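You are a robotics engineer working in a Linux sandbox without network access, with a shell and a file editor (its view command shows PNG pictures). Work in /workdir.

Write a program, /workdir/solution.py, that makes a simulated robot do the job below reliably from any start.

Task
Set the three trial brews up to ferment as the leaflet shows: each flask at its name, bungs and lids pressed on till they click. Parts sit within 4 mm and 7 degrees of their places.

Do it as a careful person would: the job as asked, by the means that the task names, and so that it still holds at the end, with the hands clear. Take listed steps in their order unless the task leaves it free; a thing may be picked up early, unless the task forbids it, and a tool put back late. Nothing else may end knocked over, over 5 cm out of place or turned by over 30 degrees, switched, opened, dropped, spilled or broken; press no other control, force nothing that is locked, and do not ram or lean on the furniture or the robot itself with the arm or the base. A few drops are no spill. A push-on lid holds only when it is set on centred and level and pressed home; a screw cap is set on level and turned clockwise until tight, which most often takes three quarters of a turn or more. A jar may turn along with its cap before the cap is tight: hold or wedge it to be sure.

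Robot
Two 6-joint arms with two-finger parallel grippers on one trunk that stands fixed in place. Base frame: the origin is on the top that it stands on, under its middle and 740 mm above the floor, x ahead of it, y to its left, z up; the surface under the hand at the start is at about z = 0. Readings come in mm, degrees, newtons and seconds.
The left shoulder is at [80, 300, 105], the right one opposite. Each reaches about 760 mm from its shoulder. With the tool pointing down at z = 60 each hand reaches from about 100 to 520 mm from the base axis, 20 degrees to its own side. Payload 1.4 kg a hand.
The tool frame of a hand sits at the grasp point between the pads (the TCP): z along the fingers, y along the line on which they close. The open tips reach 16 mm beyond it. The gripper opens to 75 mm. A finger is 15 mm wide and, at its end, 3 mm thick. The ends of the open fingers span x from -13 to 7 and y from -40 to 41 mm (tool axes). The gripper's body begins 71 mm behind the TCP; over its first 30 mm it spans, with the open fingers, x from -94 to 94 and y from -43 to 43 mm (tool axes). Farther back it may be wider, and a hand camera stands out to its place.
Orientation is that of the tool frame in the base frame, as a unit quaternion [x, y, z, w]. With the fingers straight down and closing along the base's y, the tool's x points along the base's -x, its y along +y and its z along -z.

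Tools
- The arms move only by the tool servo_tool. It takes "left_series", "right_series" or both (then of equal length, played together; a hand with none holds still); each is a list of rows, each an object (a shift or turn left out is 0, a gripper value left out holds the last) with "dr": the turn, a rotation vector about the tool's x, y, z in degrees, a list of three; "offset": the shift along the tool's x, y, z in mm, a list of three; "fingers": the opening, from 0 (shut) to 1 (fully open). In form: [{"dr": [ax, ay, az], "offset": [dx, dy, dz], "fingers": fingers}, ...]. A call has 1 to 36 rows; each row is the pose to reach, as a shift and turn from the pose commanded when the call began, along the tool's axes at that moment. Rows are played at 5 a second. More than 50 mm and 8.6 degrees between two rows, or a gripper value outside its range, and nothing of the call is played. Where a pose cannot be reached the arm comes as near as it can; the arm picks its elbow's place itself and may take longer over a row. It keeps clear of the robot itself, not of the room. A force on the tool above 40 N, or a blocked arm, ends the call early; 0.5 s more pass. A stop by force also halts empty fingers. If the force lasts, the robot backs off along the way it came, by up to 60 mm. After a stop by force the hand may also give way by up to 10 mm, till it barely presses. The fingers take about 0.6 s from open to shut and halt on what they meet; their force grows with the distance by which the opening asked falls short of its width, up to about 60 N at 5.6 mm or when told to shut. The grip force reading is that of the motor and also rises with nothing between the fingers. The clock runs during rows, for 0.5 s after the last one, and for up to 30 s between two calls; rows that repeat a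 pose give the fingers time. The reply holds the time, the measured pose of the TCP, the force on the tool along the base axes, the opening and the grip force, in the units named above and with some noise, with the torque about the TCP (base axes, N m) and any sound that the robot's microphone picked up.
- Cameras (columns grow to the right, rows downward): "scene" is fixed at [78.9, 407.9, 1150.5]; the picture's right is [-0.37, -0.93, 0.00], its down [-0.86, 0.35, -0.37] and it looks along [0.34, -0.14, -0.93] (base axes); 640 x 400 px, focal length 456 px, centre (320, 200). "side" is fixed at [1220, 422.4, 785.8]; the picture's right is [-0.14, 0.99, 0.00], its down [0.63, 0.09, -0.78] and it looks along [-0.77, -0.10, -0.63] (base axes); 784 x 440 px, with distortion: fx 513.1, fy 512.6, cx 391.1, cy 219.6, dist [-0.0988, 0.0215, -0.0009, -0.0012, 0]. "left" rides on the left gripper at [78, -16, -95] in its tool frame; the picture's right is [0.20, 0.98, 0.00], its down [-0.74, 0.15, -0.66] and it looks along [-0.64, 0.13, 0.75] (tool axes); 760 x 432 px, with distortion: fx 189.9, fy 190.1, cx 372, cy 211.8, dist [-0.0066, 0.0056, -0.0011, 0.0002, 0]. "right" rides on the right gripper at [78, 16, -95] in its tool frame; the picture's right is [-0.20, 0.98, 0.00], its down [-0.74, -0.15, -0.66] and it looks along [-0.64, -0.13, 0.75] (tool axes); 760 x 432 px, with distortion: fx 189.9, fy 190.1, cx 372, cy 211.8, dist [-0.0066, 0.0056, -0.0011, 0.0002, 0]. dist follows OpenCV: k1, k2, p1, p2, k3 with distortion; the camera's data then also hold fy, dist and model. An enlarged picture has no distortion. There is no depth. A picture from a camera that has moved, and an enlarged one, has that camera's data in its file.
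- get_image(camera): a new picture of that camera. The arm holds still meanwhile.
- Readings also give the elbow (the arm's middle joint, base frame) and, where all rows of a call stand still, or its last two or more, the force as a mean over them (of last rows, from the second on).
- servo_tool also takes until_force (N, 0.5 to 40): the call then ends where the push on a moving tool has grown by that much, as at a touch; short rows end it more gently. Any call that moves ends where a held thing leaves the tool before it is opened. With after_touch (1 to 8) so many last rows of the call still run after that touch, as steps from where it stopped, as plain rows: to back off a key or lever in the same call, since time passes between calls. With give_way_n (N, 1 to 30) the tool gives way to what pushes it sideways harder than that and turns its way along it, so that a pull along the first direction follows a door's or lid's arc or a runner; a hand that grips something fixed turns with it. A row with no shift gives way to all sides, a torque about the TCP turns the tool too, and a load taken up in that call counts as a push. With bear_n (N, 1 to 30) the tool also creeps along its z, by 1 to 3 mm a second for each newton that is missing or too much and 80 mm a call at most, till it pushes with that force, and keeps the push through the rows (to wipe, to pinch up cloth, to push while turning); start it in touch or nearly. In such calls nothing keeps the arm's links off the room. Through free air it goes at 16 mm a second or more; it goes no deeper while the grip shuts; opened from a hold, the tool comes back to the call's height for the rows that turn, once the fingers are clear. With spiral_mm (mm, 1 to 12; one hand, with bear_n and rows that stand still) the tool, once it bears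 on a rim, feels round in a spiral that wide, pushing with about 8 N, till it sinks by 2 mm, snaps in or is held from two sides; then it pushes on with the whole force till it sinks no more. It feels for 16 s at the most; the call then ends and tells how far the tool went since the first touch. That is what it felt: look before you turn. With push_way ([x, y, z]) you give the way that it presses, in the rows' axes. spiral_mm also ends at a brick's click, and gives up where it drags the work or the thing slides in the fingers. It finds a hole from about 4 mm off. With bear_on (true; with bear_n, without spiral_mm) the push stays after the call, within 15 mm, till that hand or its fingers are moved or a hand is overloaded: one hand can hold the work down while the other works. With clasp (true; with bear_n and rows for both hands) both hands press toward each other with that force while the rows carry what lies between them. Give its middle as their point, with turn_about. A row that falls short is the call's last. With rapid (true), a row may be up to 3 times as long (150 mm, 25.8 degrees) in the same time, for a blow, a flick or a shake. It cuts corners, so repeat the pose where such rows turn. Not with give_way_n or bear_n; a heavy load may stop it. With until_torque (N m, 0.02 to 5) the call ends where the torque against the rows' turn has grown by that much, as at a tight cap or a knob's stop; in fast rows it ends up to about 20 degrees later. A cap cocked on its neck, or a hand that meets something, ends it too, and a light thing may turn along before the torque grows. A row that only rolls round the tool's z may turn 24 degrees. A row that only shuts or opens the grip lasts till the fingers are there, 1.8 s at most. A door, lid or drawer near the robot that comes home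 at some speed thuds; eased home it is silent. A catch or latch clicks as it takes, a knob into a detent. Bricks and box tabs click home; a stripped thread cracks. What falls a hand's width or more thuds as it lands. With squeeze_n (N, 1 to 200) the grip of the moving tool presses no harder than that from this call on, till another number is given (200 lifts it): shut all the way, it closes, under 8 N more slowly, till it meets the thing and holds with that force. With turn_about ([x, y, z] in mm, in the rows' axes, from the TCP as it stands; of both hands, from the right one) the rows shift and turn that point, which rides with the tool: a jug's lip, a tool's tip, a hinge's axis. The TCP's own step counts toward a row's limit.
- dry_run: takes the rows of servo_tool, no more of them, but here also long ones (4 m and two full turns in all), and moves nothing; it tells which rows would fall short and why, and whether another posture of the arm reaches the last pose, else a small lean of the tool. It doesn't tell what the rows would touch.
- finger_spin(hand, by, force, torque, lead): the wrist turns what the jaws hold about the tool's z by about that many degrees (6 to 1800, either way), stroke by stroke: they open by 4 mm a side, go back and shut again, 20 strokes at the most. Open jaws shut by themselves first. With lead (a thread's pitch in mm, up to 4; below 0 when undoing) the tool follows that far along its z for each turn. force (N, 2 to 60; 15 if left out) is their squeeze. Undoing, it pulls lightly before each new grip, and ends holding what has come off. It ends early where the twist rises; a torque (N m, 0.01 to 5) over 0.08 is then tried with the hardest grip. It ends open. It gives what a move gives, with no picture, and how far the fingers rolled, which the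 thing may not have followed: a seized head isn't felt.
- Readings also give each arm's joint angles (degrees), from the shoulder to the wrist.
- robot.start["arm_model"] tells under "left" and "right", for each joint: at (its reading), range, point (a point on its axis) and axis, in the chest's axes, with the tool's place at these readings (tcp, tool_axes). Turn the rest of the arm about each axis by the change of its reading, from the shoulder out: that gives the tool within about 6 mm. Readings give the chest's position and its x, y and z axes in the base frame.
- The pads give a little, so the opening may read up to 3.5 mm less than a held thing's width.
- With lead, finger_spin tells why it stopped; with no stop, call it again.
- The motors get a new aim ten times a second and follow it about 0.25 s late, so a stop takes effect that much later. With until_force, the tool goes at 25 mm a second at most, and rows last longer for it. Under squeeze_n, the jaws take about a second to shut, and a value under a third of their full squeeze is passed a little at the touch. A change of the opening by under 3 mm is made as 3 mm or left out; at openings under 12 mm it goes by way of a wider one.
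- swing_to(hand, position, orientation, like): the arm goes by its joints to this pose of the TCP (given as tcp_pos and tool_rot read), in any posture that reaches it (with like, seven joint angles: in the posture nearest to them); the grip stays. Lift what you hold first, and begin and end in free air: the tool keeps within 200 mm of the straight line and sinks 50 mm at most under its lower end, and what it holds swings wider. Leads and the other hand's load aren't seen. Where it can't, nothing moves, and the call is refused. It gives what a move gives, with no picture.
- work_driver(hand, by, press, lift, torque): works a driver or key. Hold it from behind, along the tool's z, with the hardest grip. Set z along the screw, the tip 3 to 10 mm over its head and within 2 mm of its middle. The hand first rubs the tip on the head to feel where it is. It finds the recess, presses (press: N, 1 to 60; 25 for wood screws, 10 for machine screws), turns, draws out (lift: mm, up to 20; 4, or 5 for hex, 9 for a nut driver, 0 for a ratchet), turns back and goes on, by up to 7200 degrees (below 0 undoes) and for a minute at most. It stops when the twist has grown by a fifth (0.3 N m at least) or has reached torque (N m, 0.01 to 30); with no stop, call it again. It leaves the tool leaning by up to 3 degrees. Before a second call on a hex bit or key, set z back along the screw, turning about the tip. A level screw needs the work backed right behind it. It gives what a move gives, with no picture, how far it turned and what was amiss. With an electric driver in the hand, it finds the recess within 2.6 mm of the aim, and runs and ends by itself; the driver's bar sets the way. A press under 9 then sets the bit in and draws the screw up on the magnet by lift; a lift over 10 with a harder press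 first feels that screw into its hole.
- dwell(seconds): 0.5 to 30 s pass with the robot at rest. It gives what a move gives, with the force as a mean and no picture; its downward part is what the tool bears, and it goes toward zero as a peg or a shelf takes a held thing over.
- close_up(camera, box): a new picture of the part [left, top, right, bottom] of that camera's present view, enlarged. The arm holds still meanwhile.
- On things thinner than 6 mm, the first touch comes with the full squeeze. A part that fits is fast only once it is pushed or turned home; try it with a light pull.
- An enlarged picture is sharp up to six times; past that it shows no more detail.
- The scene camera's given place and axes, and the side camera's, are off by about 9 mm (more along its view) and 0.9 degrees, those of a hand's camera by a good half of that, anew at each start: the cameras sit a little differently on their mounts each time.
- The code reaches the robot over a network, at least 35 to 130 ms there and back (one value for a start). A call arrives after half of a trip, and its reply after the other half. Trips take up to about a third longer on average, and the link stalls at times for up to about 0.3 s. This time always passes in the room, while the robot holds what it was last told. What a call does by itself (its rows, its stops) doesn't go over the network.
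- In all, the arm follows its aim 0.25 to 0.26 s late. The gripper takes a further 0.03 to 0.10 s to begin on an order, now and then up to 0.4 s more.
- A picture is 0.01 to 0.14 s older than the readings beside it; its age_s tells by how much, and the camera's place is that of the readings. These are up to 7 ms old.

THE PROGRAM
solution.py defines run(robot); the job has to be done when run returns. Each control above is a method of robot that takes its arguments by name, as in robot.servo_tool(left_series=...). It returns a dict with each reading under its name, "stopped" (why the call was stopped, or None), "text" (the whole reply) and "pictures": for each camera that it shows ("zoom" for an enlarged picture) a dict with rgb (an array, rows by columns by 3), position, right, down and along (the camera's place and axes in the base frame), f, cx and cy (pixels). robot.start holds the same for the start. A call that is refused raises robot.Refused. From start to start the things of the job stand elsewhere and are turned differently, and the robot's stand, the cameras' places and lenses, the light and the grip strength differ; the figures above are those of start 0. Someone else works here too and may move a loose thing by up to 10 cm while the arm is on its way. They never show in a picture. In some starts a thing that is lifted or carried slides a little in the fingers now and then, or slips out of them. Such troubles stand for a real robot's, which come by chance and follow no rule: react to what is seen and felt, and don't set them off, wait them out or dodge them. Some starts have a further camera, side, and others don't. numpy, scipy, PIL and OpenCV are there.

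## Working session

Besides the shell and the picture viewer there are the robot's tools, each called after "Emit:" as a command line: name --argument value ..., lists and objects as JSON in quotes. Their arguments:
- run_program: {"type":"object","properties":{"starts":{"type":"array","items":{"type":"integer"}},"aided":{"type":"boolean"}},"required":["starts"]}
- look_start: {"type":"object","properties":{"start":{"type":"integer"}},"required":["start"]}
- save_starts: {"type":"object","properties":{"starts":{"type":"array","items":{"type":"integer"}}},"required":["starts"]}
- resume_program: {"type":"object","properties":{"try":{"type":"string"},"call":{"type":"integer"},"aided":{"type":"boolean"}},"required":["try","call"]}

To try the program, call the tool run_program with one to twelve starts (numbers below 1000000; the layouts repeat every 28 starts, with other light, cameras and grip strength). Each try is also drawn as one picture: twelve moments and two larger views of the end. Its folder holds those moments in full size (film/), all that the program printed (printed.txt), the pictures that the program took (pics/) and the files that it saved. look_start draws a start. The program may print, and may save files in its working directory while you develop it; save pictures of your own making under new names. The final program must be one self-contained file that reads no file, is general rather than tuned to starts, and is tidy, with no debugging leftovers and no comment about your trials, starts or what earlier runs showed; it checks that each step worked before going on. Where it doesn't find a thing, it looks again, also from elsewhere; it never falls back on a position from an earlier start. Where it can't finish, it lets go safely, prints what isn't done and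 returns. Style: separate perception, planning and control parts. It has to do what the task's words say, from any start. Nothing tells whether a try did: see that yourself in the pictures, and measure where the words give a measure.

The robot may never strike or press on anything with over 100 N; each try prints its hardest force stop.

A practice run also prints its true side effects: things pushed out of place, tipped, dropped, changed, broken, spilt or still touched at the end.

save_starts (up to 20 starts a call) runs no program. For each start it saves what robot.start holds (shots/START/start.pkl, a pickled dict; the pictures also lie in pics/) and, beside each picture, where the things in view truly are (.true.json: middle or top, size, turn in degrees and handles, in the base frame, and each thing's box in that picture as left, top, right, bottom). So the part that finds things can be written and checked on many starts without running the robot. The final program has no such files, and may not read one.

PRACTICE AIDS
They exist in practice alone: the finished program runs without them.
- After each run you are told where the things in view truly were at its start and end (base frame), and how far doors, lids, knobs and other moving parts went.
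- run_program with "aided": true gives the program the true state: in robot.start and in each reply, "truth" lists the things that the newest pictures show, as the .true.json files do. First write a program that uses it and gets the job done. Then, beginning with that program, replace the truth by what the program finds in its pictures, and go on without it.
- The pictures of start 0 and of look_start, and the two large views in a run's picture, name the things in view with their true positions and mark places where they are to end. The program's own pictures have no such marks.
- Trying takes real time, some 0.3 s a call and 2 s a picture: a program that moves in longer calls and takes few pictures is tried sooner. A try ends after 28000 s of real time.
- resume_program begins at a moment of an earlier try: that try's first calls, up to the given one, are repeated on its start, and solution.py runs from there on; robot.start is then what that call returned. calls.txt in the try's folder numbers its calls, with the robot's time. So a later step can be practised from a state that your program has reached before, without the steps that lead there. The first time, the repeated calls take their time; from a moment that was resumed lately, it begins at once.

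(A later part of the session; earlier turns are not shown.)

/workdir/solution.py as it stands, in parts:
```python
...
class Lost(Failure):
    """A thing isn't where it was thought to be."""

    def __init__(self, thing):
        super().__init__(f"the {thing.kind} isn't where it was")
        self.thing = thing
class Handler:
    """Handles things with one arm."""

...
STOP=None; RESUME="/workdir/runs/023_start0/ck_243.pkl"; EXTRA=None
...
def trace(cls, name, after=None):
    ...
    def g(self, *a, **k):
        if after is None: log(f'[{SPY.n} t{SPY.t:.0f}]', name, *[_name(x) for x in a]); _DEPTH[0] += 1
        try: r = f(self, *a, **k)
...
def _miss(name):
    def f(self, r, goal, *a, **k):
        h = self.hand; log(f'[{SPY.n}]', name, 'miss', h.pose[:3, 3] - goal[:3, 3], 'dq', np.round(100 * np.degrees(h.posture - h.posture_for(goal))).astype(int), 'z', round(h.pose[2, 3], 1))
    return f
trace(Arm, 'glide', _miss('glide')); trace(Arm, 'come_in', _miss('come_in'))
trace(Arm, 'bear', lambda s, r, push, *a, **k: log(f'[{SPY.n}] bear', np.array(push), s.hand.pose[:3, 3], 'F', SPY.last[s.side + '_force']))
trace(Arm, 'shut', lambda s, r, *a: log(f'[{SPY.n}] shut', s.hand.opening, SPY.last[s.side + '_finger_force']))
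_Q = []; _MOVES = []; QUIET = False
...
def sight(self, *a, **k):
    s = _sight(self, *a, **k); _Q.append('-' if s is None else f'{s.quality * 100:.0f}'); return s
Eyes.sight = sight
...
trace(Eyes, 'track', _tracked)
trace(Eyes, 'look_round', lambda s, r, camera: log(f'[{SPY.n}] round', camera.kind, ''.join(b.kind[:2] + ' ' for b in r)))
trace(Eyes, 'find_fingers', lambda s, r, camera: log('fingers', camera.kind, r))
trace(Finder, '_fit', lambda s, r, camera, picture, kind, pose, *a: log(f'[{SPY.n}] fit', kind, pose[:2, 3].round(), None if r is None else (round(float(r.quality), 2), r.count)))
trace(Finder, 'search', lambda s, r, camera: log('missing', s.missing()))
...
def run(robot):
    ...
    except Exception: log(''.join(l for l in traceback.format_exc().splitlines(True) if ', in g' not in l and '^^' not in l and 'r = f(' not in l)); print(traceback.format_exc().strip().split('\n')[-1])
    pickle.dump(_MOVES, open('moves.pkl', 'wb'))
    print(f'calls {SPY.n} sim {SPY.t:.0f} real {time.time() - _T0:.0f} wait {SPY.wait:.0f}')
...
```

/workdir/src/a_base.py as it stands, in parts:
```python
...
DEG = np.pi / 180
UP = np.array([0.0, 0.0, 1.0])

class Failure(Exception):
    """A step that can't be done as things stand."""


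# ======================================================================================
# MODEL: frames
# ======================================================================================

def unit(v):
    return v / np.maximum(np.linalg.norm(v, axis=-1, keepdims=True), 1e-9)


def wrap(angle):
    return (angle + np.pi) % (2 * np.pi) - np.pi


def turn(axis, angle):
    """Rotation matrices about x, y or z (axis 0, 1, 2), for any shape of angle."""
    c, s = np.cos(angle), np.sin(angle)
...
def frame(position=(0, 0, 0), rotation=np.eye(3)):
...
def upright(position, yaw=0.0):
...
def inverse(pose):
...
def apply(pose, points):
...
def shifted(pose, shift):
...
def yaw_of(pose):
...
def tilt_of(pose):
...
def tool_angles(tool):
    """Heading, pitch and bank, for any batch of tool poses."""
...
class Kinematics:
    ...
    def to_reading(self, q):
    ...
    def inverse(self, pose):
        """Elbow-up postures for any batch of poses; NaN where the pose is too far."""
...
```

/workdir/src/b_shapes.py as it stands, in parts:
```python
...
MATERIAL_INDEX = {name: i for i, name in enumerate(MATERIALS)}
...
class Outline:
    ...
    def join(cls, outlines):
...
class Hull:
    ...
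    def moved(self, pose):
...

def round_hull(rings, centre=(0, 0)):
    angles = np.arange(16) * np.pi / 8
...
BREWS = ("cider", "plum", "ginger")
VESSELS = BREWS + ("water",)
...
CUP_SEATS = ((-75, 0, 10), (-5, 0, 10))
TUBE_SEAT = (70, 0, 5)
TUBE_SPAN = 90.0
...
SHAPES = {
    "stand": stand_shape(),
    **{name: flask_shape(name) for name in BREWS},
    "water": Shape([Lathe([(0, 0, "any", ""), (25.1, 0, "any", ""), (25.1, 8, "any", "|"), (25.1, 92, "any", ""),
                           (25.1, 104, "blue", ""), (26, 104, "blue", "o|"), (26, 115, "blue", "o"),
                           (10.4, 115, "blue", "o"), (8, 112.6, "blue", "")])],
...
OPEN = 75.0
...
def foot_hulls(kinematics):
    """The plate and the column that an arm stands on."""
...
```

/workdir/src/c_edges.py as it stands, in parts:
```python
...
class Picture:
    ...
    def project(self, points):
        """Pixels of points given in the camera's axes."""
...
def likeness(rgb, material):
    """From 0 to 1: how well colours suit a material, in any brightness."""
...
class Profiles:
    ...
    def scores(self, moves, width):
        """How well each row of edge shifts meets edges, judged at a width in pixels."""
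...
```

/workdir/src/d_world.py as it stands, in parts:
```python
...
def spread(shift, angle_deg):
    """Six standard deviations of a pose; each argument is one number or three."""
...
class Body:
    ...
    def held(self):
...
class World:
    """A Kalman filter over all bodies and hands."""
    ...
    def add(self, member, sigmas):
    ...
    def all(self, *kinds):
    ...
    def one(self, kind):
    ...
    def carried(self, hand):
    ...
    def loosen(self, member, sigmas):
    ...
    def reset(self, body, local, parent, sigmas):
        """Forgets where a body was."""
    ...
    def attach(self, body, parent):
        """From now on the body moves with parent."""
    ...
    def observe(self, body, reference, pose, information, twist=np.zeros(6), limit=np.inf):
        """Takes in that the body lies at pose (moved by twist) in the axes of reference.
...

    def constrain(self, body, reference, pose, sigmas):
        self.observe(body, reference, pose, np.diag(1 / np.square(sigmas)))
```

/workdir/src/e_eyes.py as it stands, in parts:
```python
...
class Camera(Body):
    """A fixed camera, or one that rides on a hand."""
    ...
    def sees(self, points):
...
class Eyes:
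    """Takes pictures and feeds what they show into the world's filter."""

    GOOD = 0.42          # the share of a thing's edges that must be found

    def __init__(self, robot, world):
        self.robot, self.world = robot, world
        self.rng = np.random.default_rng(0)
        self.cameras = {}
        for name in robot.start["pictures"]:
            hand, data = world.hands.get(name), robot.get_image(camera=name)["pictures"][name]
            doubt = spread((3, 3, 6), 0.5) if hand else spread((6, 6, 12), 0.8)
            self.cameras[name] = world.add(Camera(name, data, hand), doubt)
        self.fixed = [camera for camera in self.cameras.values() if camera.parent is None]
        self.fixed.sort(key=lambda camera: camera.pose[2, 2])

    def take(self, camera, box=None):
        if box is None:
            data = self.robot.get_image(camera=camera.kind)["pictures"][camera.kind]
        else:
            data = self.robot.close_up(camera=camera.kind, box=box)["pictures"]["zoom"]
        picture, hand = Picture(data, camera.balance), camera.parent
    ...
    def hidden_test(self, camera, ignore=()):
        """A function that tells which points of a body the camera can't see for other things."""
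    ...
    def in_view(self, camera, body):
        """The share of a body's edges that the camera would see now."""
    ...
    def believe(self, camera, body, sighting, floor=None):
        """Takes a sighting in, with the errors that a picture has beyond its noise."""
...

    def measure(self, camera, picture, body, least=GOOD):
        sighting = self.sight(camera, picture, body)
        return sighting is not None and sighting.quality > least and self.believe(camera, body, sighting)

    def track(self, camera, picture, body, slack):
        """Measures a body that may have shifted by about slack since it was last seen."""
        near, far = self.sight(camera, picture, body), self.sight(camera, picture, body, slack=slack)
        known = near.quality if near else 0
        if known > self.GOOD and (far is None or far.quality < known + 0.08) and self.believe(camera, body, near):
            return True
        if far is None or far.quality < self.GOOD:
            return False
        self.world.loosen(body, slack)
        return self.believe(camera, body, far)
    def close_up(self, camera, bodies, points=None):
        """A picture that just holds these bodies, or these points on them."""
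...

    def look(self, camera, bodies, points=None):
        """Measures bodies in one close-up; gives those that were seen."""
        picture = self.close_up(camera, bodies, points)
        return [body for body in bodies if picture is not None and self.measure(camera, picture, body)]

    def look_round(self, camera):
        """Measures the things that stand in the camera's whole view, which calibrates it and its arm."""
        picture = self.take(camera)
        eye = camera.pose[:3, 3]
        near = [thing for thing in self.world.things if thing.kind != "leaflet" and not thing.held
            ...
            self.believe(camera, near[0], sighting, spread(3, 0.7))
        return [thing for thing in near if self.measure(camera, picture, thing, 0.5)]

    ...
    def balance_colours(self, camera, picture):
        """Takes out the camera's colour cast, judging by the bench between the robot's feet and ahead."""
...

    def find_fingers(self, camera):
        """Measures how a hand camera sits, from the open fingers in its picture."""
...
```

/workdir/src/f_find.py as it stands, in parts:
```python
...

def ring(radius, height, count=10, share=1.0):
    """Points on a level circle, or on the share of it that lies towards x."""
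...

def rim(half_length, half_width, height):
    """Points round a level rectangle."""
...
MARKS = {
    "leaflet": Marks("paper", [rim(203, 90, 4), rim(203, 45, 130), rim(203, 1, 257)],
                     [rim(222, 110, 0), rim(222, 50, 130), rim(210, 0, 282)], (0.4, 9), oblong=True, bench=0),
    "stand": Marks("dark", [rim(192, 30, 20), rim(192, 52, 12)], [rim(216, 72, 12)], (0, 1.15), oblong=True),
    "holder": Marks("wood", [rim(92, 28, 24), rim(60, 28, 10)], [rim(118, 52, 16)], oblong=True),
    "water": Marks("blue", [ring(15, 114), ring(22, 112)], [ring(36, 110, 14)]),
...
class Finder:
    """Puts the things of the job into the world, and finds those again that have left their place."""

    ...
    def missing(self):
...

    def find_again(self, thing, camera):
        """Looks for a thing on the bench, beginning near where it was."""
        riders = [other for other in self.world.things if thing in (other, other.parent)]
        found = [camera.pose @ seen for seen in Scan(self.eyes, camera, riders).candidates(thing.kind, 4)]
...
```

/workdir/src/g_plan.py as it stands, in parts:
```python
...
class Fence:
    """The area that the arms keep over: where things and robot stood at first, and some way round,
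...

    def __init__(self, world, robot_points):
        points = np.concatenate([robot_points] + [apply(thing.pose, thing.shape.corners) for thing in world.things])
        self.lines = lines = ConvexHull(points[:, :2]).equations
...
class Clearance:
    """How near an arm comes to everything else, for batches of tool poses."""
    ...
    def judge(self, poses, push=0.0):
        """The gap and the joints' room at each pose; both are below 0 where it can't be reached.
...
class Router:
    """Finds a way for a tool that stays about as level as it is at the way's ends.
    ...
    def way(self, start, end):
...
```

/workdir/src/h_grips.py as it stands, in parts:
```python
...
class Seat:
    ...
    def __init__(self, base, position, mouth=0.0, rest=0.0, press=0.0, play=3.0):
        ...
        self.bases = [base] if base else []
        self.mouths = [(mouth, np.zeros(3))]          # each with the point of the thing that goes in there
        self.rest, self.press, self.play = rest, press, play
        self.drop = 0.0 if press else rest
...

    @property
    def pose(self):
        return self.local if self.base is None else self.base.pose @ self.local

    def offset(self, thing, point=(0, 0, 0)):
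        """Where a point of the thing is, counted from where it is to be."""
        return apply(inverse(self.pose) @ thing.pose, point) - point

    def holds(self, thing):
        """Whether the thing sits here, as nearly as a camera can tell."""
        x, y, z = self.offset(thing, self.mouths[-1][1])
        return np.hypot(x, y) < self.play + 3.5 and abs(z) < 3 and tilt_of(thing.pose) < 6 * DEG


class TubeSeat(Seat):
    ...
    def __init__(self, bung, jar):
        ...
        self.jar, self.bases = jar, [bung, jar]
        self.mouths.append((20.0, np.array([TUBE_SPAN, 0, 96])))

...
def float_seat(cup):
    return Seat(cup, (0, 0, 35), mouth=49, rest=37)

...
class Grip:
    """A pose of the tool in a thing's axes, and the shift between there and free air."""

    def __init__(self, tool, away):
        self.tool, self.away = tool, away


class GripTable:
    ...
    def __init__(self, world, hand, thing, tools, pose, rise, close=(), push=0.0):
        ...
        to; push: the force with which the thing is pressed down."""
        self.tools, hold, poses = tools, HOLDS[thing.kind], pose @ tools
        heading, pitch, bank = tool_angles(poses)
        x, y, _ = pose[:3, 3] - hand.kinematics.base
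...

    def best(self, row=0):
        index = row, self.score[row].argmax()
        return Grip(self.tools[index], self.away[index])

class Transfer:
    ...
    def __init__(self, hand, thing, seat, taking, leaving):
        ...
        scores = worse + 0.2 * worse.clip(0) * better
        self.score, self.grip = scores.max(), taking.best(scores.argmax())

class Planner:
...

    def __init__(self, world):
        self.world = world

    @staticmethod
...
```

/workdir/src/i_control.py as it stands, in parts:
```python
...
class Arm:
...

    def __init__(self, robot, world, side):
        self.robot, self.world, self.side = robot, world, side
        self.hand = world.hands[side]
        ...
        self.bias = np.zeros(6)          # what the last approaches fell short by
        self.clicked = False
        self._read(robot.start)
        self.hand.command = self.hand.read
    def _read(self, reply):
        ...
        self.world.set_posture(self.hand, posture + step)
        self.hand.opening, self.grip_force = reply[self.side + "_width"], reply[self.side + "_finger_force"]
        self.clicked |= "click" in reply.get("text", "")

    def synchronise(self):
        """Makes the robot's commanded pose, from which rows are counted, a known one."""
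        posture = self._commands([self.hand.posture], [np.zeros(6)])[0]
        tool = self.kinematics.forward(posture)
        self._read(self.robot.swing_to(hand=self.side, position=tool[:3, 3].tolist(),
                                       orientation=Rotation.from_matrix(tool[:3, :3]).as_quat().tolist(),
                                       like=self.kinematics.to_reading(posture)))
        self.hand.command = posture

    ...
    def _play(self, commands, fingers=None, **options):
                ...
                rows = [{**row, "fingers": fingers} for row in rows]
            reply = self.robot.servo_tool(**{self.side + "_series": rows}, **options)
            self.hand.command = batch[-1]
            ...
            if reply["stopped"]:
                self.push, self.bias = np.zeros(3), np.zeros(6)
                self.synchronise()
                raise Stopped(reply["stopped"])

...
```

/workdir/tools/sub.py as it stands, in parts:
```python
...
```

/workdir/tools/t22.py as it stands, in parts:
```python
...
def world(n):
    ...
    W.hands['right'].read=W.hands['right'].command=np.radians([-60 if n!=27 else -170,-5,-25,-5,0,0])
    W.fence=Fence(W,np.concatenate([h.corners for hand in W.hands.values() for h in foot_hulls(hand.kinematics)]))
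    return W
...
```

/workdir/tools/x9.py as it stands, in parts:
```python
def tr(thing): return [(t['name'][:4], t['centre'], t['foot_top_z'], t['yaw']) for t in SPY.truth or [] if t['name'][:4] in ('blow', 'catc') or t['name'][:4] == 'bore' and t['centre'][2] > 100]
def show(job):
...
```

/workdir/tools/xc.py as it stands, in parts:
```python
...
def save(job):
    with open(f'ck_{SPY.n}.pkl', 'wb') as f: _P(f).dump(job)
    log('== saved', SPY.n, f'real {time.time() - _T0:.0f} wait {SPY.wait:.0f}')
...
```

```bash
cd /workdir && cat > /tmp/e.py <<'E'
exec(open('tools/sub.py').read())
# link
s=open('src/a_base.py').read()
s=s.replace('''class Failure(Exception):
    """A step that can't be done as things stand."""
''','''class Failure(Exception):
    """A step that can't be done as things stand."""


class Link:
    """The robot, with its refusals turned into failures and a count of the clicks that it heard."""

    def __init__(self, robot):
        self.robot, self.start, self.clicks = robot, robot.start, 0

    def call(self, control, **arguments):
        try:
            reply = getattr(self.robot, control)(**arguments)
        except self.robot.Refused as refusal:
            raise Failure(f"{control} was refused: {refusal}") from None
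        self.clicks += bool(re.search("heard:.*(snap|click)", reply["text"]))
        return reply
''')
open('src/a_base.py','w').write(s)

f='src/e_eyes.py'
sub(f,'''    GOOD = 0.42          # the share of a thing's edges that must be found

    def __init__(self, robot, world):
        self.robot, self.world = robot, world
        self.rng = np.random.default_rng(0)
        self.cameras = {}
        for name in robot.start["pictures"]:
            hand, data = world.hands.get(name), robot.get_image(camera=name)["pictures"][name]
            doubt = spread((3, 3, 6), 0.5) if hand else spread((6, 6, 12), 0.8)
            self.cameras[name] = world.add(Camera(name, data, hand), doubt)
        self.fixed = [camera for camera in self.cameras.values() if camera.parent is None]
        self.fixed.sort(key=lambda camera: camera.pose[2, 2])
''','''    GOOD = 0.42          # the share of a thing's edges that must be found
    ENOUGH = {"bung": 0.5, "float": 0.5, "lid": 0.48, "cup": 0.48, **dict.fromkeys(VESSELS, 0.36)}

    def __init__(self, link, world):
        self.link, self.world = link, world
        self.rng = np.random.default_rng(0)
        self.cameras = {}
        for name in link.start["pictures"]:
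            hand, data = world.hands.get(name), link.call("get_image", camera=name)["pictures"][name]
            doubt = spread((3, 3, 6), 0.5) if hand else spread((6, 6, 12), 0.8)
            self.cameras[name] = world.add(Camera(name, data, hand), doubt)
        self.fixed = [camera for camera in self.cameras.values() if camera.parent is None]
        self.overhead = min(self.fixed, key=lambda camera: camera.pose[2, 2])
''')
sub(f,'self.robot.get_image(camera=camera.kind)','self.link.call("get_image", camera=camera.kind)')
sub(f,'self.robot.close_up(camera=camera.kind, box=box)','self.link.call("close_up", camera=camera.kind, box=box)')
sub(f,'''    def measure(self, camera, picture, body, least=GOOD):
        sighting = self.sight(camera, picture, body)
        return sighting is not None and sighting.quality > least and self.believe(camera, body, sighting)

    def track(self, camera, picture, body, slack):
        """Measures a body that may have shifted by about slack since it was last seen."""
        near, far = self.sight(camera, picture, body), self.sight(camera, picture, body, slack=slack)
        known = near.quality if near else 0
        if known > self.GOOD and (far is None or far.quality < known + 0.08) and self.believe(camera, body, near):
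            return True
        if far is None or far.quality < self.GOOD:
            return False
''','''    def measure(self, camera, picture, body):
        """Measures a body where it is thought to be, if it shows plainly."""
        sighting = self.sight(camera, picture, body)
        return sighting is not None and sighting.quality > 0.5 and self.believe(camera, body, sighting)

    def track(self, camera, picture, body, slack):
        """Measures a body that may have shifted by about slack since it was last seen."""
        near, far = self.sight(camera, picture, body), self.sight(camera, picture, body, slack=slack)
        known, enough = near.quality if near else 0, self.ENOUGH.get(body.kind, self.GOOD)
        if known > enough and (far is None or far.quality < known + 0.08) and self.believe(camera, body, near):
            return True
        if far is None or far.quality < max(enough, self.GOOD):
            return False
''')
sub(f,'''    def look(self, camera, bodies, points=None):
        """Measures bodies in one close-up; gives those that were seen."""
        picture = self.close_up(camera, bodies, points)
        return [body for body in bodies if picture is not None and self.measure(camera, picture, body)]

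    def look_round(self, camera):
        """Measures the things that stand in the camera's whole view, which calibrates it and its arm."""
        picture = self.take(camera)
        eye''','''    def look(self, camera, bodies, slack=None):
        """Measures in one close-up those of the bodies that are in view; gives those that were seen."""
        bodies = [body for body in bodies if self.in_view(camera, body) > 0.15]
        picture = self.close_up(camera, bodies) if bodies else None
        return [body for body in bodies if picture is not None
                and self.track(camera, picture, body, body.slack if slack is None else slack)]

    def look_round(self, camera, picture):
        """Measures the things that stand in the camera's whole view, which calibrates it and its arm."""
        eye''')
sub(f,'''        return [thing for thing in near if self.measure(camera, picture, thing, 0.5)]''','''        return [thing for thing in near if self.measure(camera, picture, thing)]

    def sees_float(self, camera, cup):
        """Whether a float shows in a cup's mouth; None if the camera can't look in."""
        if not self.look(camera, [cup]):
            return None
        eye, top = apply(inverse(cup.pose), camera.pose[:3, 3]), FLOAT_SEAT[2] + SHAPES["float"].height
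        points = np.vstack([ring(2, top), ring(5, top)])
        at_rim = points + (eye - points) * (cup.shape.height - top) / (eye[2] - top)
        points = apply(cup.pose, points[np.hypot(at_rim[:, 0], at_rim[:, 1]) < 12])
        lids = [thing for thing in self.world.things if thing.parent is cup]
        points = points[~self.hidden_test(camera, lids)(cup, points)]
        if len(points) < 5:
            return None
        picture = self.close_up(camera, [cup])
        colours = picture.colours(picture.project(apply(inverse(camera.pose), points))[None])
        return bool(likeness(colours, MATERIAL_INDEX["yellow"]).mean() > 0.4)''')

f='src/d_world.py'
sub(f,'''    @property
    def looks(self):''','''    @property
    def root(self):
        """The thing at the bottom of the stack that it is in."""
        return self.parent.root if isinstance(self.parent, Body) else self

    @property
    def slack(self):
        """How far it may shift between two looks: it slides in a grip, on the bench, or wobbles in a seat."""
        if self.held:
            return spread(3, 5)
        return spread((3, 3, 0.1), (0.1, 0.1, 1)) if self.parent is None else spread((1.5, 1.5, 0.5), 1.5)

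    @property
    def looks(self):''')
s=open('src/f_find.py').read()
a=s.index('def ring('); b=s.index('def rim(')
ringdef=s[a:b]; s=s[:a]+s[b:]
open('src/f_find.py','w').write(s)
sub('src/b_shapes.py','def round_hull(',ringdef+'def round_hull(')
sub('src/b_shapes.py','TUBE_SEAT = (70, 0, 5)','FLOAT_SEAT = (0, 0, 35)\nTUBE_SEAT = (70, 0, 5)')
sub('src/f_find.py','''    def find_again(self, thing, camera):''','''    def strayed(self, camera, picture):
        """The things on the bench whose colour is missing where the picture should show it."""
        hidden, eye, strays = self.eyes.hidden_test(camera), camera.pose[:3, 3], []
        for thing in self.world.things:
            if thing.parent is None and thing.kind in MARKS and thing.kind != "leaflet":
                marks, pose = MARKS[thing.kind], thing.pose
                x, y, _ = eye - pose[:3, 3]
                points = apply(pose if marks.oblong else upright(pose[:3, 3], np.arctan2(y, x)), marks.inside)
                shown = camera.sees(points) & ~hidden(thing, points)
                size = marks.radius * picture.focal[0] / np.linalg.norm(eye - pose[:3, 3])
                if shown.mean() > 0.6 and size > 2:
                    colours = picture.colours(picture.project(apply(inverse(camera.pose), points[shown]))[None])
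                    if likeness(colours, marks.material).mean() < 0.35:
                        strays.append(thing)
        return strays

    def find_again(self, thing, camera):''')
sub('src/f_find.py','riders = [other for other in self.world.things if thing in (other, other.parent)]','riders = [other for other in self.world.things if other.root is thing]')

f='src/h_grips.py'
sub(f,'''        self.mouths = [(mouth, np.zeros(3))]          # each with the point of the thing that goes in there
        self.rest, self.press, self.play = rest, press, play''','''        self.tips = np.zeros((1, 3))          # the points of the thing that have to meet an opening
        self.mouth, self.rest, self.press, self.play = mouth, rest, press, play''')
sub(f,'''    def offset(self, thing, point=(0, 0, 0)):
        """Where a point of the thing is, counted from where it is to be."""
        return apply(inverse(self.pose) @ thing.pose, point) - point
''','''    def offsets(self, thing):
        """Where the thing's tips are, counted from where they are to be."""
        return apply(inverse(self.pose) @ thing.pose, self.tips) - self.tips

    def height(self, thing):
        return self.offsets(thing)[0, 2]
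''')
sub(f,'x, y, z = self.offset(thing, self.mouths[-1][1])','x, y, z = self.offsets(thing)[0]')
sub(f,'''        self.mouths.append((20.0, np.array([TUBE_SPAN, 0, 96])))''','''        self.tips = np.array([(TUBE_SPAN, 0, 96), (0, 0, 0)])''')
sub(f,'Seat(cup, (0, 0, 35), mouth=49','Seat(cup, FLOAT_SEAT, mouth=49')
sub(f,'''    """A pose of the tool in a thing's axes, and the shift between there and free air."""

    def __init__(self, tool, away):
        self.tool, self.away = tool, away
''','''    """A pose of the tool in a thing's axes, its heading in the base's, and the shift from there to free air."""

    def __init__(self, thing, tool, heading, away):
        self.thing, self.tool, self.heading, self.away = thing, tool, heading, away

    def at(self, place):
        """The tool's pose with the thing at some place. How a round thing is turned doesn't count."""
        tool = inverse(self.thing.local) if self.thing.held else self.tool
        turned = 0 if self.thing.kind == "tube" else self.heading - tool_angles(place @ tool)[0]
        return place @ upright((0, 0, 0), turned) @ tool
''')
sub(f,'''        self.tools, hold, poses = tools, HOLDS[thing.kind], pose @ tools
        heading, pitch, bank = tool_angles(poses)''','''        hold, poses = HOLDS[thing.kind], pose @ tools
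        heading, _, bank = tool_angles(poses)
        self.tools, self.heading = tools, heading''')
sub(f,'''    def best(self, row=0):
        index = row, self.score[row].argmax()
        return Grip(self.tools[index], self.away[index])''','''    def best(self, thing, row=0):
        index = row, self.score[row].argmax()
        return Grip(thing, self.tools[index], self.heading[index], self.away[index])''')
sub(f,'taking.best(scores.argmax())','taking.best(thing, scores.argmax())')

f='src/i_control.py'
sub(f,'''    def __init__(self, robot, world, side):
        self.robot, self.world, self.side = robot, world, side''','''    def __init__(self, link, world, side):
        self.link, self.world, self.side = link, world, side''')
sub(f,'''        self.clicked = False
        self._read(robot.start)''','''        self.in_step = False             # whether the commanded pose is known exactly
        self._read(link.start)''')
sub(f,'''        self.clicked |= "click" in reply.get("text", "")
''','')
sub(f,'''        """Makes the robot's commanded pose, from which rows are counted, a known one."""
''','''        """Makes the robot's commanded pose, from which rows are counted, a known one. Needs free air."""
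        if self.in_step:
            return
''')
sub(f,'''        self._read(self.robot.swing_to(hand=self.side, position=tool[:3, 3].tolist(),
                                       orientation=Rotation.from_matrix(tool[:3, :3]).as_quat().tolist(),
                                       like=self.kinematics.to_reading(posture)))
        self.hand.command = posture''','''        self._read(self.link.call("swing_to", hand=self.side, position=tool[:3, 3].tolist(),
                                  orientation=Rotation.from_matrix(tool[:3, :3]).as_quat().tolist(),
                                  like=self.kinematics.to_reading(posture)))
        self.hand.command, self.in_step = posture, True''')
sub(f,'self.robot.servo_tool(**{','self.link.call("servo_tool", **{')
sub(f,'''                self.push, self.bias = np.zeros(3), np.zeros(6)
                self.synchronise()
''','''                self.hand.command, self.bias, self.in_step = self.hand.read, np.zeros(6), False
''')
E
python3 /tmp/e.py
cat > src/j_handle.py <<'E'
# ======================================================================================
# CONTROL: taking, placing and pressing, guided by the cameras
# ======================================================================================

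class Lost(Failure):
    """A thing isn't where it was thought to be."""

    def __init__(self, thing):
        super().__init__(f"the {thing.kind} isn't where it was")
        self.thing = thing


class Handler:
    """Handles things with one arm."""

    RAMP = np.array([0.43, 0.7, 0.9, 1.04, 1.15, 1.25, 1.4, 1.55])      # as shares of the force that clicks
    MOST_FORCE = 37.0
    SLIPPED = spread(8, 12)

    def __init__(self, arm, finder, planner):
        self.arm, self.finder, self.planner = arm, finder, planner
        self.eyes, self.world, self.hand = finder.eyes, arm.world, arm.hand
        self.camera = self.eyes.cameras[arm.side]
        self.refuge = None          # while the hand is among things: a pose in free air straight behind it

    @property
    def load(self):
        return self.world.carried(self.hand)

    # ---------------------------------------------------------------- looking

    def look_about(self, camera):
        """Calibrates by the things in view, and sees to it that none of them has been moved."""
        picture = self.eyes.take(camera)
        seen = self.eyes.look_round(camera, picture)
        for thing in self.finder.strayed(camera, picture):
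            if thing not in seen and not self.eyes.look(camera, [thing]):
                was = thing.pose
                if self.finder.find_again(thing, self.eyes.overhead) and np.abs(thing.pose - was)[:2, 3].max() > 8:
                    raise Failure(f"the {thing.kind} has been moved")

    def watch(self, *bodies):
        """Measures bodies with the hand's camera, or else with another."""
        for camera in (self.camera, *self.eyes.fixed):
            seen = self.eyes.look(camera, bodies)
            bodies = [body for body in bodies if body not in seen]
        for body in bodies:
            if not (body.held and self.eyes.look(self.camera, [body], self.SLIPPED)):
                raise Lost(body)

    # ---------------------------------------------------------------- through the air

    def withdraw(self):
        if self.refuge is not None:
            self.arm.bias = np.zeros(6)
            self.arm.glide(self.refuge)
            self.refuge = None
        self.arm.synchronise()

    def _router(self):
        load = None if self.load is None else apply(self.load.local, self.load.shape.skin)
        sway = 0 if self.load is not None and self.load.kind in VESSELS else 25 * DEG
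        return Router(Clearance(self.world, self.hand, self.hand.opening, load=load), self.eyes.rng, sway)

    def travel(self, goal, short=0):
        """Goes through free air to a goal, or stops short of it by so many steps."""
        self.withdraw()
        router = self._router()
        corners = router.way(self.hand.pose, goal)
        stances = np.concatenate([router.line(a, b, 8)[1:] for a, b in itertools.pairwise(corners)])
        if len(stances) > 1.5 * short:
            self.arm.follow(router.poses(stances[:len(stances) - short]), 0.7 if router.sway else 0.45)

    def approach(self, goal):
        """Goes to where a function says, asking it again after a look from near by."""
        self.look_about(self.eyes.overhead)
        self.travel(goal(), short=10)
        self.look_about(self.camera)
        self.travel(goal())
        self.look_about(self.camera)

    def park(self, bearing):
        """Draws the hand in, high up, as near to a bearing (counted outwards) as there is room."""
        self.withdraw()
        router = self._router()
        pitch, bank = (42 * DEG, 0) if self.load is None else tool_angles(self.hand.pose)[1:]
        stances = np.array([(self.hand.kinematics.sign * (bearing + change * DEG), radius, height, 0, pitch, bank)
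                            for change in sorted(range(-120, 121, 10), key=abs)
                            for radius, height in ((220, 310), (320, 330), (400, 330), (400, 260))])
        poses = router.poses(stances)
        gaps, room = router.clearance.judge(poses)
        free = poses[(gaps > 30) & (room > 4 * DEG)]
        if not len(free):
            raise Failure("there is no room to park the arm")
        if np.linalg.norm((free[0] - self.hand.pose)[:3, 3]) > 25:
            self.travel(free[0])

    # ---------------------------------------------------------------- taking

    def take(self, thing, grip):
        hold = HOLDS[thing.kind]
        self.withdraw()
        self.arm.open(hold.opening)
        self.approach(lambda: shifted(grip.at(thing.pose), grip.away))
        self.watch(thing)
        self.refuge = self.hand.pose
        self.arm.glide(shifted(grip.at(thing.pose), 0.35 * grip.away))
        for allowed in (2, 2, 2.5, 3, 4):
            goal = grip.at(thing.pose)
            self.arm.come_in(goal, shifted(goal, 0.25 * grip.away))
            self.watch(thing)
            if np.linalg.norm((grip.at(thing.pose) - self.hand.pose)[:3, 3]) < allowed:
                return self._lift(thing, hold)
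        raise Failure(f"the hand doesn't get to the {thing.kind}")

    def _lift(self, thing, hold):
        rise, parent = Planner.rise(thing), thing.parent
        self.arm.shut(hold.squeeze)
        self.world.attach(thing, self.hand)
        self.world.loosen(thing, spread((1.5, 1.5, 0.7), (1, 1, 3)))
        if not self.has_hold() or not self.eyes.look(self.camera, [thing]):
            self.world.attach(thing, parent)
            self.arm.open(hold.opening)
            raise Lost(thing)
        self.refuge = shifted(self.hand.pose, rise * UP)
        if hold.weight:
            self.arm.bear(hold.weight * UP)
        self.withdraw()
        self.watch(thing)

    def has_hold(self):
        width = HOLDS[self.load.kind].width
        return 0.7 * width - 3 < self.hand.opening < width + 4

    # ---------------------------------------------------------------- placing

    def put(self, seat):
        """Sets the held thing on a seat, lets go, and makes sure that it sits there."""
        thing = self.load
        grips = self.planner.leaving(self.hand, thing, seat)
        if grips.score.max() < 0:
            raise Failure(f"the {thing.kind} can't be set down as it is held")
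        grip = grips.best(thing)

        def over(height):
            return grip.at(seat.pose @ frame(height * UP))

        self.approach(lambda: over(seat.hover + 4))
        self._align(seat, over)
        self.refuge = over(seat.hover + 4)
        self._lower(seat, over)
        if seat.press:
            self._press(seat, over)
        self._let_go(seat, grip)
        self.watch(*seat.bases, thing)
        if not seat.holds(thing):
            raise Failure(f"the {thing.kind} doesn't sit as it should")
        self.world.settle(thing, seat)

    def _align(self, seat, over):
        """Brings the thing's tips to rest just above their openings."""
        thing, margin = self.load, 14.0
        for camera in self.eyes.fixed:
            self.eyes.look(camera, [*seat.bases, thing])
        self.watch(*seat.bases, thing)
        for allowed in (0.8, 0.8, 0.9, 1.0, 1.2, 1.4, 1.6, 2.0):
            height = seat.mouth + margin
            self.arm.come_in(over(height), over(height + 10))
            self.watch(*seat.bases, thing)
            margin = min(6 + abs(seat.height(thing) - height), 14)
            if margin < 8.5 and np.linalg.norm(seat.offsets(thing)[:, :2], axis=1).max() < allowed + 0.2 * seat.play:
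                return
        raise Failure(f"the {thing.kind} doesn't come to rest over its place")

    def _lower(self, seat, over):
        thing = self.load
        top = seat.height(thing)
        for height in np.linspace(top, seat.rest, int((top - seat.rest) / 12) + 2)[1:]:
            self.arm.glide(over(height), 0.08)
            self.eyes.look(self.camera, [*seat.bases, thing])
            if seat.height(thing) > height + 5:
                raise Failure(f"the {thing.kind} catches on the way in")
        if not seat.rest:
            self.arm.bear(-2 * UP, rows=4)

    def _press(self, seat, over):
        """Presses harder and harder, with the thing kept centred and level, till it clicks."""
        thing, clicks = self.load, self.arm.link.clicks
        self.arm.bias = np.zeros(6)
        for force in np.minimum(seat.press * self.RAMP, self.MOST_FORCE):
            self.arm.bear(-force * UP, over(max(seat.height(thing), 0)))
            if self.arm.link.clicks > clicks:
                return
            self.eyes.look(self.camera, [*seat.bases, thing])
        raise Failure(f"the {thing.kind} doesn't click")

    def _let_go(self, seat, grip):
        thing = self.load
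        self.arm.bear(np.zeros(3), rows=5)
        self.arm.open(HOLDS[thing.kind].opening)
        self.world.attach(thing, seat.base)
        self.world.reset(thing, shifted(thing.local, -seat.height(thing) * UP), seat.base, spread(2, 2))
        self.refuge = shifted(self.hand.pose, grip.away)
        self.withdraw()

    def notice_drop(self):
        """If the fingers have lost what they held, it is taken to be on the bench below; gives it."""
        thing = self.load
        if thing is None or self.has_hold():
            return None
        self.world.reset(thing, upright(thing.pose[:3, 3] * (1, 1, 0)), None, Finder.ON_BENCH)
        self.arm.push = np.zeros(3)
        return thing


E
cat > src/k_task.py <<'E'
# ======================================================================================
# TASK
# ======================================================================================

AIRLOCKED = ("plum", "cider")
# The leaflet's steps in their order. Each is a list of (kind of thing, brew that it is for), in any order.
LEAFLET = [[(name, name) for name in VESSELS[::-1]],
           [("bung", name) for name in BREWS[::-1]],
           *([(kind, name) for name in AIRLOCKED] for kind in ("cup", "float", "lid")),
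           [("tube", "ginger")]]
LOOKOUT = np.array([0, -20, -10, -12, 0, 0]) * DEG
# Bearings of the left and the right arm, counted outwards, for looking past them and with them.
BEARINGS = np.array([(70, -30), (-30, 30), (25, 0), (110, 70)]) * DEG
PARKED = 70 * DEG


class Job:
    TRIES = 6

    def __init__(self, robot):
        self.link, self.world = Link(robot), World()
        arms = [Arm(self.link, self.world, side) for side in self.world.hands]
        self.eyes = Eyes(self.link, self.world)
        self.finder, self.planner = Finder(self.eyes), Planner(self.world)
        self.handlers = {arm.hand: Handler(arm, self.finder, self.planner) for arm in arms}
        self.placed = {}

    # ---------------------------------------------------------------- finding

    def wake(self):
        """Raises the arms over everything that may stand on the bench, and sets the cameras up."""
        for camera in self.eyes.fixed:
            self.eyes.balance_colours(camera, self.eyes.take(camera))
        for hand, handler in self.handlers.items():
            handler.arm.synchronise()
            handler.arm.open(OPEN)
            handler.arm.rise(225)
            handler.arm.follow_postures(np.linspace(hand.posture, LOOKOUT + hand.posture * np.eye(6)[0], 20), 0.6)
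            self.eyes.balance_colours(handler.camera, self.eyes.take(handler.camera))
            self.eyes.find_fingers(handler.camera)

    def lookouts(self):
        """Yields with the arms turned one way after another."""
        for bearings in BEARINGS:
            for handler, bearing in zip(self.handlers.values(), bearings):
                handler.park(bearing)
            yield

    def survey(self):
        def search(cameras):
            for camera in cameras:
                if self.finder.missing():
                    self.finder.search(camera)
            self.world.fence = Fence(self.world)

        search([self.eyes.overhead])
        for count, _ in enumerate(self.lookouts(), 1):
            search([self.eyes.overhead])
            for handler in self.handlers.values():
                self.eyes.look_round(handler.camera, self.eyes.take(handler.camera))
            if count >= 3 and not self.finder.missing():
                return
        for _ in self.lookouts():
            search(self.eyes.cameras.values())
            if not self.finder.missing():
                return
        raise Failure("not found: " + ", ".join(self.finder.missing()))

    def find(self, thing):
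        """Finds a thing that has left its place, or what it stands on."""
        for _ in itertools.chain([None], self.lookouts()):
            if any(self.finder.find_again(thing.root, camera) for camera in self.eyes.cameras.values()):
                return
        raise Failure(f"the {thing.root.kind} can't be found")

    # ---------------------------------------------------------------- placing

    def seat(self, kind, name):
        if kind in VESSELS:
            return well_seat(self.world.one("stand"), name)
        if kind == "bung":
            return bung_seat(self.placed[name, name])
        if kind == "cup":
            return cup_seat(self.placed["bung", name])
        if kind == "tube":
            return TubeSeat(self.placed["bung", name], self.placed["water", "water"])
        return (float_seat if kind == "float" else lid_seat)(self.placed["cup", name])

    def spare(self, kind):
        return [thing for thing in self.world.all(kind) if thing not in self.placed.values()]

    def choose(self, targets):
        """A target and a transfer to it; else a transfer that brings a thing nearer, and no target."""
        for target in targets:
            transfer = self.planner.direct(self.spare(target[0]), self.seat(*target))
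            if transfer:
                return target, transfer
        for target in targets:
            for thing in self.spare(target[0]):
                transfer = self.planner.ferry(thing, self.seat(*target))
                if transfer:
                    return None, transfer
        raise Failure(f"no arm can bring the {targets[0][0]} to its place")

    def place(self, targets):
        """Fills one of the targets, or gets nearer to that."""
        target, transfer = self.choose(targets)
        handler = self.handlers[transfer.hand]
        for other in self.handlers.values():
            if other is not handler:
                other.park(PARKED)
        handler.take(transfer.thing, transfer.grip)
        handler.put(transfer.seat)
        if target:
            self.check_float(handler, transfer.thing)
            self.placed[target] = transfer.thing

    def check_float(self, handler, thing):
        """A float is hidden in its cup, but for a look from above."""
        if thing.kind == "float":
            for bearing in BEARINGS[:, 0]:
                handler.park(bearing)
                seen = self.eyes.sees_float(self.eyes.overhead, thing.parent)
                if seen:
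                    return
                if seen is not None:
                    raise Failure("the float isn't in its cup")

    def recover(self, failure):
        lost = [failure.thing] if isinstance(failure, Lost) else []
        for handler in self.handlers.values():
            lost.append(handler.notice_drop())
            handler.withdraw()
        for thing in dict.fromkeys(lost):
            if thing is not None and not thing.held:
                self.find(thing)

    def step(self, targets):
        """Does one step of the leaflet."""
        for _ in range(self.TRIES + len(targets)):
            try:
                self.place([target for target in targets if target not in self.placed])
            except Failure as failure:
                self.recover(failure)
            if all(target in self.placed for target in targets):
                return
        raise Failure("too many tries")

    def work(self):
        if not self.world.things:
            self.wake()
            self.survey()
        for targets in LEAFLET:
            if any(target not in self.placed for target in targets):
                self.step(targets)
        for handler in self.handlers.values():
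            handler.park(PARKED)


def run(robot):
    Job(robot).work()
E
cat > /tmp/e.py <<'E'
exec(open('tools/sub.py').read())
sub('src/d_world.py','''    def constrain(self, body, reference, pose, sigmas):
        self.observe(body, reference, pose, np.diag(1 / np.square(sigmas)))''','''    def settle(self, thing, seat):
        """Takes in that a thing sits on a seat."""
        place = seat.pose if seat.base is None else inverse(seat.base.pose) @ seat.pose
        sigmas = spread((seat.play, seat.play, 0.3), (0.4, 0.4, 60))
        self.observe(thing, seat.base, upright(place[:3, 3], yaw_of(thing.local)), np.diag(sigmas ** -2))''')
sub('src/g_plan.py','''    def __init__(self, world, robot_points):
        points = np.concatenate([robot_points] + [apply(thing.pose, thing.shape.corners) for thing in world.things])''','''    def __init__(self, world):
        feet = [hull.corners for hand in world.hands.values() for hull in foot_hulls(hand.kinematics)]
        points = np.concatenate(feet + [apply(thing.pose, thing.shape.corners) for thing in world.things])''')
sub('src/j_handle.py','''        self.watch(*seat.bases, thing)
        if not seat.holds(thing):''','''        self.watch(*seat.bases, *[thing] * (thing.kind != "float" or seat.base is None))
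        if not seat.holds(thing):''')
sub('tools/t22.py','W.fence=Fence(W,np.concatenate([h.corners for hand in W.hands.values() for h in foot_hulls(hand.kinematics)]))','W.fence=Fence(W)')
E
python3 /tmp/e.py
cat > tools/debug.py <<'E'


# ---- development only ----
import pickle, time, traceback, os
np.set_printoptions(precision=1, suppress=True, linewidth=200)
_LOG = open('log.txt', 'w'); _T0 = time.time(); _DEPTH = [0]; _NOTES = []
def log(*a): print(' ' * _DEPTH[0] + ' '.join(str(x) for x in a), file=_LOG, flush=True)
class Spy:
    def __init__(s, robot): s.r = robot; s.start = robot.start; s.Refused = robot.Refused; s.n = 0; s.t = 0; s.truth = robot.start.get('truth'); s.last = robot.start; s.wait = 0
    def __getattr__(s, name):
        def call(**kw):
            s.n += 1; t = time.time(); r = getattr(s.r, name)(**kw); s.wait += time.time() - t
            if 'time_s' in r: s.t = r['time_s']; s.last = r
            if r.get('truth'): s.truth = r['truth']
            odd = [l for l in r.get('text', '').split('\n') if any(w in l.lower() for w in ('heard', 'short', 'stopped', 'left the'))]
            if odd: log('!!', s.n, odd)
            return r
        return call
def _name(x):
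    if isinstance(x, Body): return x.kind
    if isinstance(x, Seat): return 'on ' + (x.base.kind if x.base else 'bench')
    if isinstance(x, (list, tuple)) and x and isinstance(x[0], Body): return '+'.join(b.kind for b in x)
    if isinstance(x, list) and x and isinstance(x[0], tuple): return ' '.join(a + ':' + b[:2] for a, b in x)
    if isinstance(x, (str, int, bool, Exception)): return str(x)
    if isinstance(x, float): return f'{x:.2f}'
    if isinstance(x, Grip): return f'h{np.degrees(x.heading):.0f}/p{np.degrees(tool_angles(x.tool)[1]):.0f}'
    return ''
def trace(cls, name, after=None):
    f = getattr(cls, name)
    def g(self, *a, **k):
        if after is None: log(f'[{SPY.n} t{SPY.t:.0f}]', name, *([self.hand.side[0].upper()] if cls is Handler else []), *[_name(x) for x in a]); _DEPTH[0] += 1
        try: r = f(self, *a, **k)
        except Failure as e:
            if not hasattr(e, 'logged'): e.logged = 1; log('FAIL', name, e); _NOTES.append(f'{SPY.n} {name}: {str(e)[:70]}')
            raise
        finally:
            if after is None: _DEPTH[0] -= 1
        if after: after(self, r, *a, **k)
        return r
    setattr(cls, name, g)
def _miss(name):
    def f(self, r, goal, *a, **k):
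        h = self.hand; log(f'[{SPY.n}]', name, 'miss', h.pose[:3, 3] - goal[:3, 3], 'z', round(h.pose[2, 3], 1))
    return f
trace(Arm, 'glide', _miss('glide')); trace(Arm, 'come_in', _miss('come_in'))
trace(Arm, 'bear', lambda s, r, push, *a, **k: log(f'[{SPY.n}] bear', round(float(push[2]), 1), s.hand.pose[:3, 3], 'F', SPY.last[s.side + '_force']))
trace(Arm, 'shut', lambda s, r, *a: log(f'[{SPY.n}] shut', s.hand.opening, SPY.last[s.side + '_finger_force']))
_Q = []; _MOVES = []; QUIET = False
_play = Arm._play
def play(self, commands, *a, **k):
    before = self.hand.read.copy(); held = self.world.carried(self.hand); prev = self.hand.command.copy()
    r = _play(self, commands, *a, **k)
    _MOVES.append(dict(n=SPY.n, side=self.side, before=before, read=self.hand.read.copy(), cmds=np.vstack([prev, commands]), push=self.push.copy(), held=held and held.kind, bias=self.bias.copy(), by=traceback.extract_stack()[-2].name))
    return r
Arm._play = play
_sight = Eyes.sight
def sight(self, *a, **k):
    s = _sight(self, *a, **k); _Q.append('-' if s is None else f'{s.quality * 100:.0f}'); return s
Eyes.sight = sight
_LINE = []; _SEAT = [None]
def _tracked(self, ok, camera, picture, body, slack): _LINE.append(f"{body.kind}{'' if ok else ' NO'} {'/'.join(_Q[-2:])}")
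trace(Eyes, 'track', _tracked)
def _looked(self, r, camera, bodies, slack=None):
    if _LINE:
        b, seat = bodies[-1], _SEAT[0]
        where = (('off', seat.offsets(b).round(1).tolist(), 'tilt', np.degrees((inverse(seat.pose) @ b.pose)[:2, 2])) if seat is not None and b not in seat.bases else ('at', b.local[:3, 3], 'tilt', round(np.degrees(tilt_of(b.pose)), 1)))
        log(f'[{SPY.n}]', camera.kind, ', '.join(_LINE), *where, *(['w', b.parent.opening] if b.held else []))
    _LINE.clear()
trace(Eyes, 'look', _looked)
trace(Eyes, 'look_round', lambda s, r, camera, picture: log(f'[{SPY.n}] round', camera.kind, ''.join(b.kind[:2] + ' ' for b in r)))
trace(Eyes, 'find_fingers', lambda s, r, camera: log('fingers', camera.kind, r))
trace(Eyes, 'sees_float', lambda s, r, *a: log('float seen', r))
trace(Finder, '_fit', lambda s, r, camera, picture, kind, pose, *a: log(f'[{SPY.n}] fit', kind, pose[:2, 3].round(), None if r is None else (round(float(r.quality), 2), r.count)))
trace(Finder, 'search', lambda s, r, camera: log('missing', s.missing()))
trace(Finder, 'strayed', lambda s, r, camera, picture: r and log('strayed', camera.kind, [(b.kind, b.pose[:2, 3].round()) for b in r]))
trace(Finder, 'find_again', lambda s, r, thing, camera: log('again', camera.kind, thing.kind, r, thing.pose[:2, 3]))
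def _true(thing): return [(t['name'][:8], t['centre'], t['foot_top_z']) for t in SPY.truth or [] if np.linalg.norm(np.array(t['centre'][:2]) - thing.pose[:2, 3]) < 45]
_put = Handler.put
def put(self, seat):
    _SEAT[0] = seat; thing = self.load
    try: return _put(self, seat)
    finally:
        _SEAT[0] = None
        if SPY.truth: log('true', _true(thing))
Handler.put = put
trace(Planner, 'leaving', lambda s, r, hand, thing, seat: thing.held and log('leaving', round(r.score.max(), 2), _name(r.best(thing))))
trace(Job, 'choose', lambda s, r, *a: log('chose', r[0], round(r[1].score, 2), r[1].thing.pose[:2, 3]))
for _n in ('park', 'take', 'put', '_lower', '_press', '_let_go'): trace(Handler, _n)
for _n in ('survey', 'place', 'recover', 'find'): trace(Job, _n)
class _P(pickle.Pickler):
    def persistent_id(s, o):
        if o is SPY: return 'robot'
        for k, v in SHAPES.items():
            if o is v: return 'shape:' + k
        if isinstance(o, type) and globals().get(o.__name__) is o: return 'class:' + o.__name__
        if isinstance(o, np.ndarray) and o.ndim == 3 and o.shape[0] > 100: return 'none'
class _U(pickle.Unpickler):
    def persistent_load(s, p): return SPY if p == 'robot' else None if p == 'none' else SHAPES[p[6:]] if p[:6] == 'shape:' else globals()[p[6:]]
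_JOB = []
def _save(self, r, *a):
    with open(f'ck_{SPY.n}.pkl', 'wb') as f: _P(f).dump(self)
    log(f'== checkpoint {SPY.n} placed {len(self.placed)} real {time.time() - _T0:.0f} wait {SPY.wait:.0f}'); _JOB[:] = [self]
    if STOP is not None and len(self.placed) >= STOP: raise SystemExit
trace(Job, 'survey', _save); trace(Job, 'place', _save)
_run = run
def run(robot):
    global SPY
    SPY = Spy(robot)
    try:
        if RESUME:
            SPY.n = int(RESUME.split('_')[-1][:-4]); job = _U(open(RESUME, 'rb')).load()
            (EXTRA or Job.work)(job)
        else: _run(SPY)
    except SystemExit: pass
    except Exception: log(''.join(l for l in traceback.format_exc().splitlines(True) if ', in g' not in l and '^^' not in l and 'r = f(' not in l)); print(traceback.format_exc().strip().split('\n')[-1])
    pickle.dump(_MOVES, open('moves.pkl', 'wb'))
    print(f'placed {len(_JOB[0].placed) if _JOB else 0} calls {SPY.n} sim {SPY.t:.0f} real {time.time() - _T0:.0f} wait {SPY.wait:.0f}', _NOTES[:8])
E
tools/build.sh None; python3 tools/t22.py 0
```

```text
 0 wa:115/40 gi:90/65 pl:93/60 ci:118/35 bu:119/35 bu:118/35 bu:95/35 cu:114/35 cu:111/45 fl:112/40 fl:105/45 li:118/35 li:69/45 tu:84/25/h-0b-55 16
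```

Emit:
run_program --starts '[0]' --aided true

```text
start 0: the program ran to its end; ended at 110 s after 97 calls; force stops 0; side effects: tb flask is still touched; picture: runs/027_start0/film.png
truly, at the start (base frame, mm): flask stand middle [441.0, 209.0, 12.0], turned -139.0 degrees; cider flask middle [576.0, 471.0, 78.0], turned -145.0 degrees; plum wine flask middle [725.0, 341.0, 78.0], turned -140.0 degrees; ginger beer flask middle [659.0, 579.0, 78.0], turned -106.0 degrees; catch jar middle [628.0, 212.0, 58.0], turned -134.0 degrees; airlock cup middle [347.0, -98.0, 52.0], turned -99.0 degrees; airlock float middle [253.0, 36.0, 15.0], turned -136.0 degrees; airlock cup middle [335.0, -167.0, 52.0], turned -99.0 degrees; airlock float middle [94.0, 69.0, 15.0], turned -147.0 degrees; blow-off tube middle [370.0, -247.0, 88.0], turned 173.0 degrees; bored bung middle [391.0, -5.0, 14.0], turned -153.0 degrees; bored bung middle [277.0, -21.0, 14.0], turned -101.0 degrees; bored bung middle [168.0, -124.0, 14.0], turned -133.0 degrees; airlock lid middle [141.0, -39.0, 6.0], turned -133.0 degrees; airlock lid middle [128.0, -183.0, 6.0], turned -140.0 degrees; airlock holder middle [335.0, -172.0, 35.0], turned -99.0 degrees
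truly, at the end (base frame, mm): flask stand middle [441.0, 209.0, 12.0], turned -139.0 degrees; cider flask middle [576.0, 471.0, 78.0], turned -145.0 degrees; plum wine flask middle [725.0, 341.0, 78.0], turned -140.0 degrees; ginger beer flask middle [658.0, 578.0, 105.0], turned -106.0 degrees; catch jar middle [328.0, 103.0, 66.0], turned -170.0 degrees; airlock cup middle [347.0, -98.0, 52.0], turned -99.0 degrees; airlock float middle [253.0, 36.0, 15.0], turned -136.0 degrees; airlock cup middle [335.0, -167.0, 52.0], turned -99.0 degrees; airlock float middle [94.0, 69.0, 15.0], turned -147.0 degrees; blow-off tube middle [370.0, -247.0, 88.0], turned 173.0 degrees; bored bung middle [391.0, -5.0, 14.0], turned -153.0 degrees; bored bung middle [277.0, -21.0, 14.0], turned -101.0 degrees; bored bung middle [168.0, -124.0, 14.0], turned -133.0 degrees; airlock lid middle [141.0, -39.0, 6.0], turned -133.0 degrees; airlock lid middle [128.0, -183.0, 6.0], turned -140.0 degrees; airlock holder middle [335.0, -172.0, 35.0], turned -99.0 degrees
ValueError: setting an array element with a sequence. The requested array has an inhomogeneous shape after 1 dimensions. The detected shape was (2,) + inhomogeneous part.
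placed 1 calls 97 sim 110 real 124 wait 107 ['95 bear: stopped in row 4 (left hand): the arm was blocked; the commanded pose ']
```

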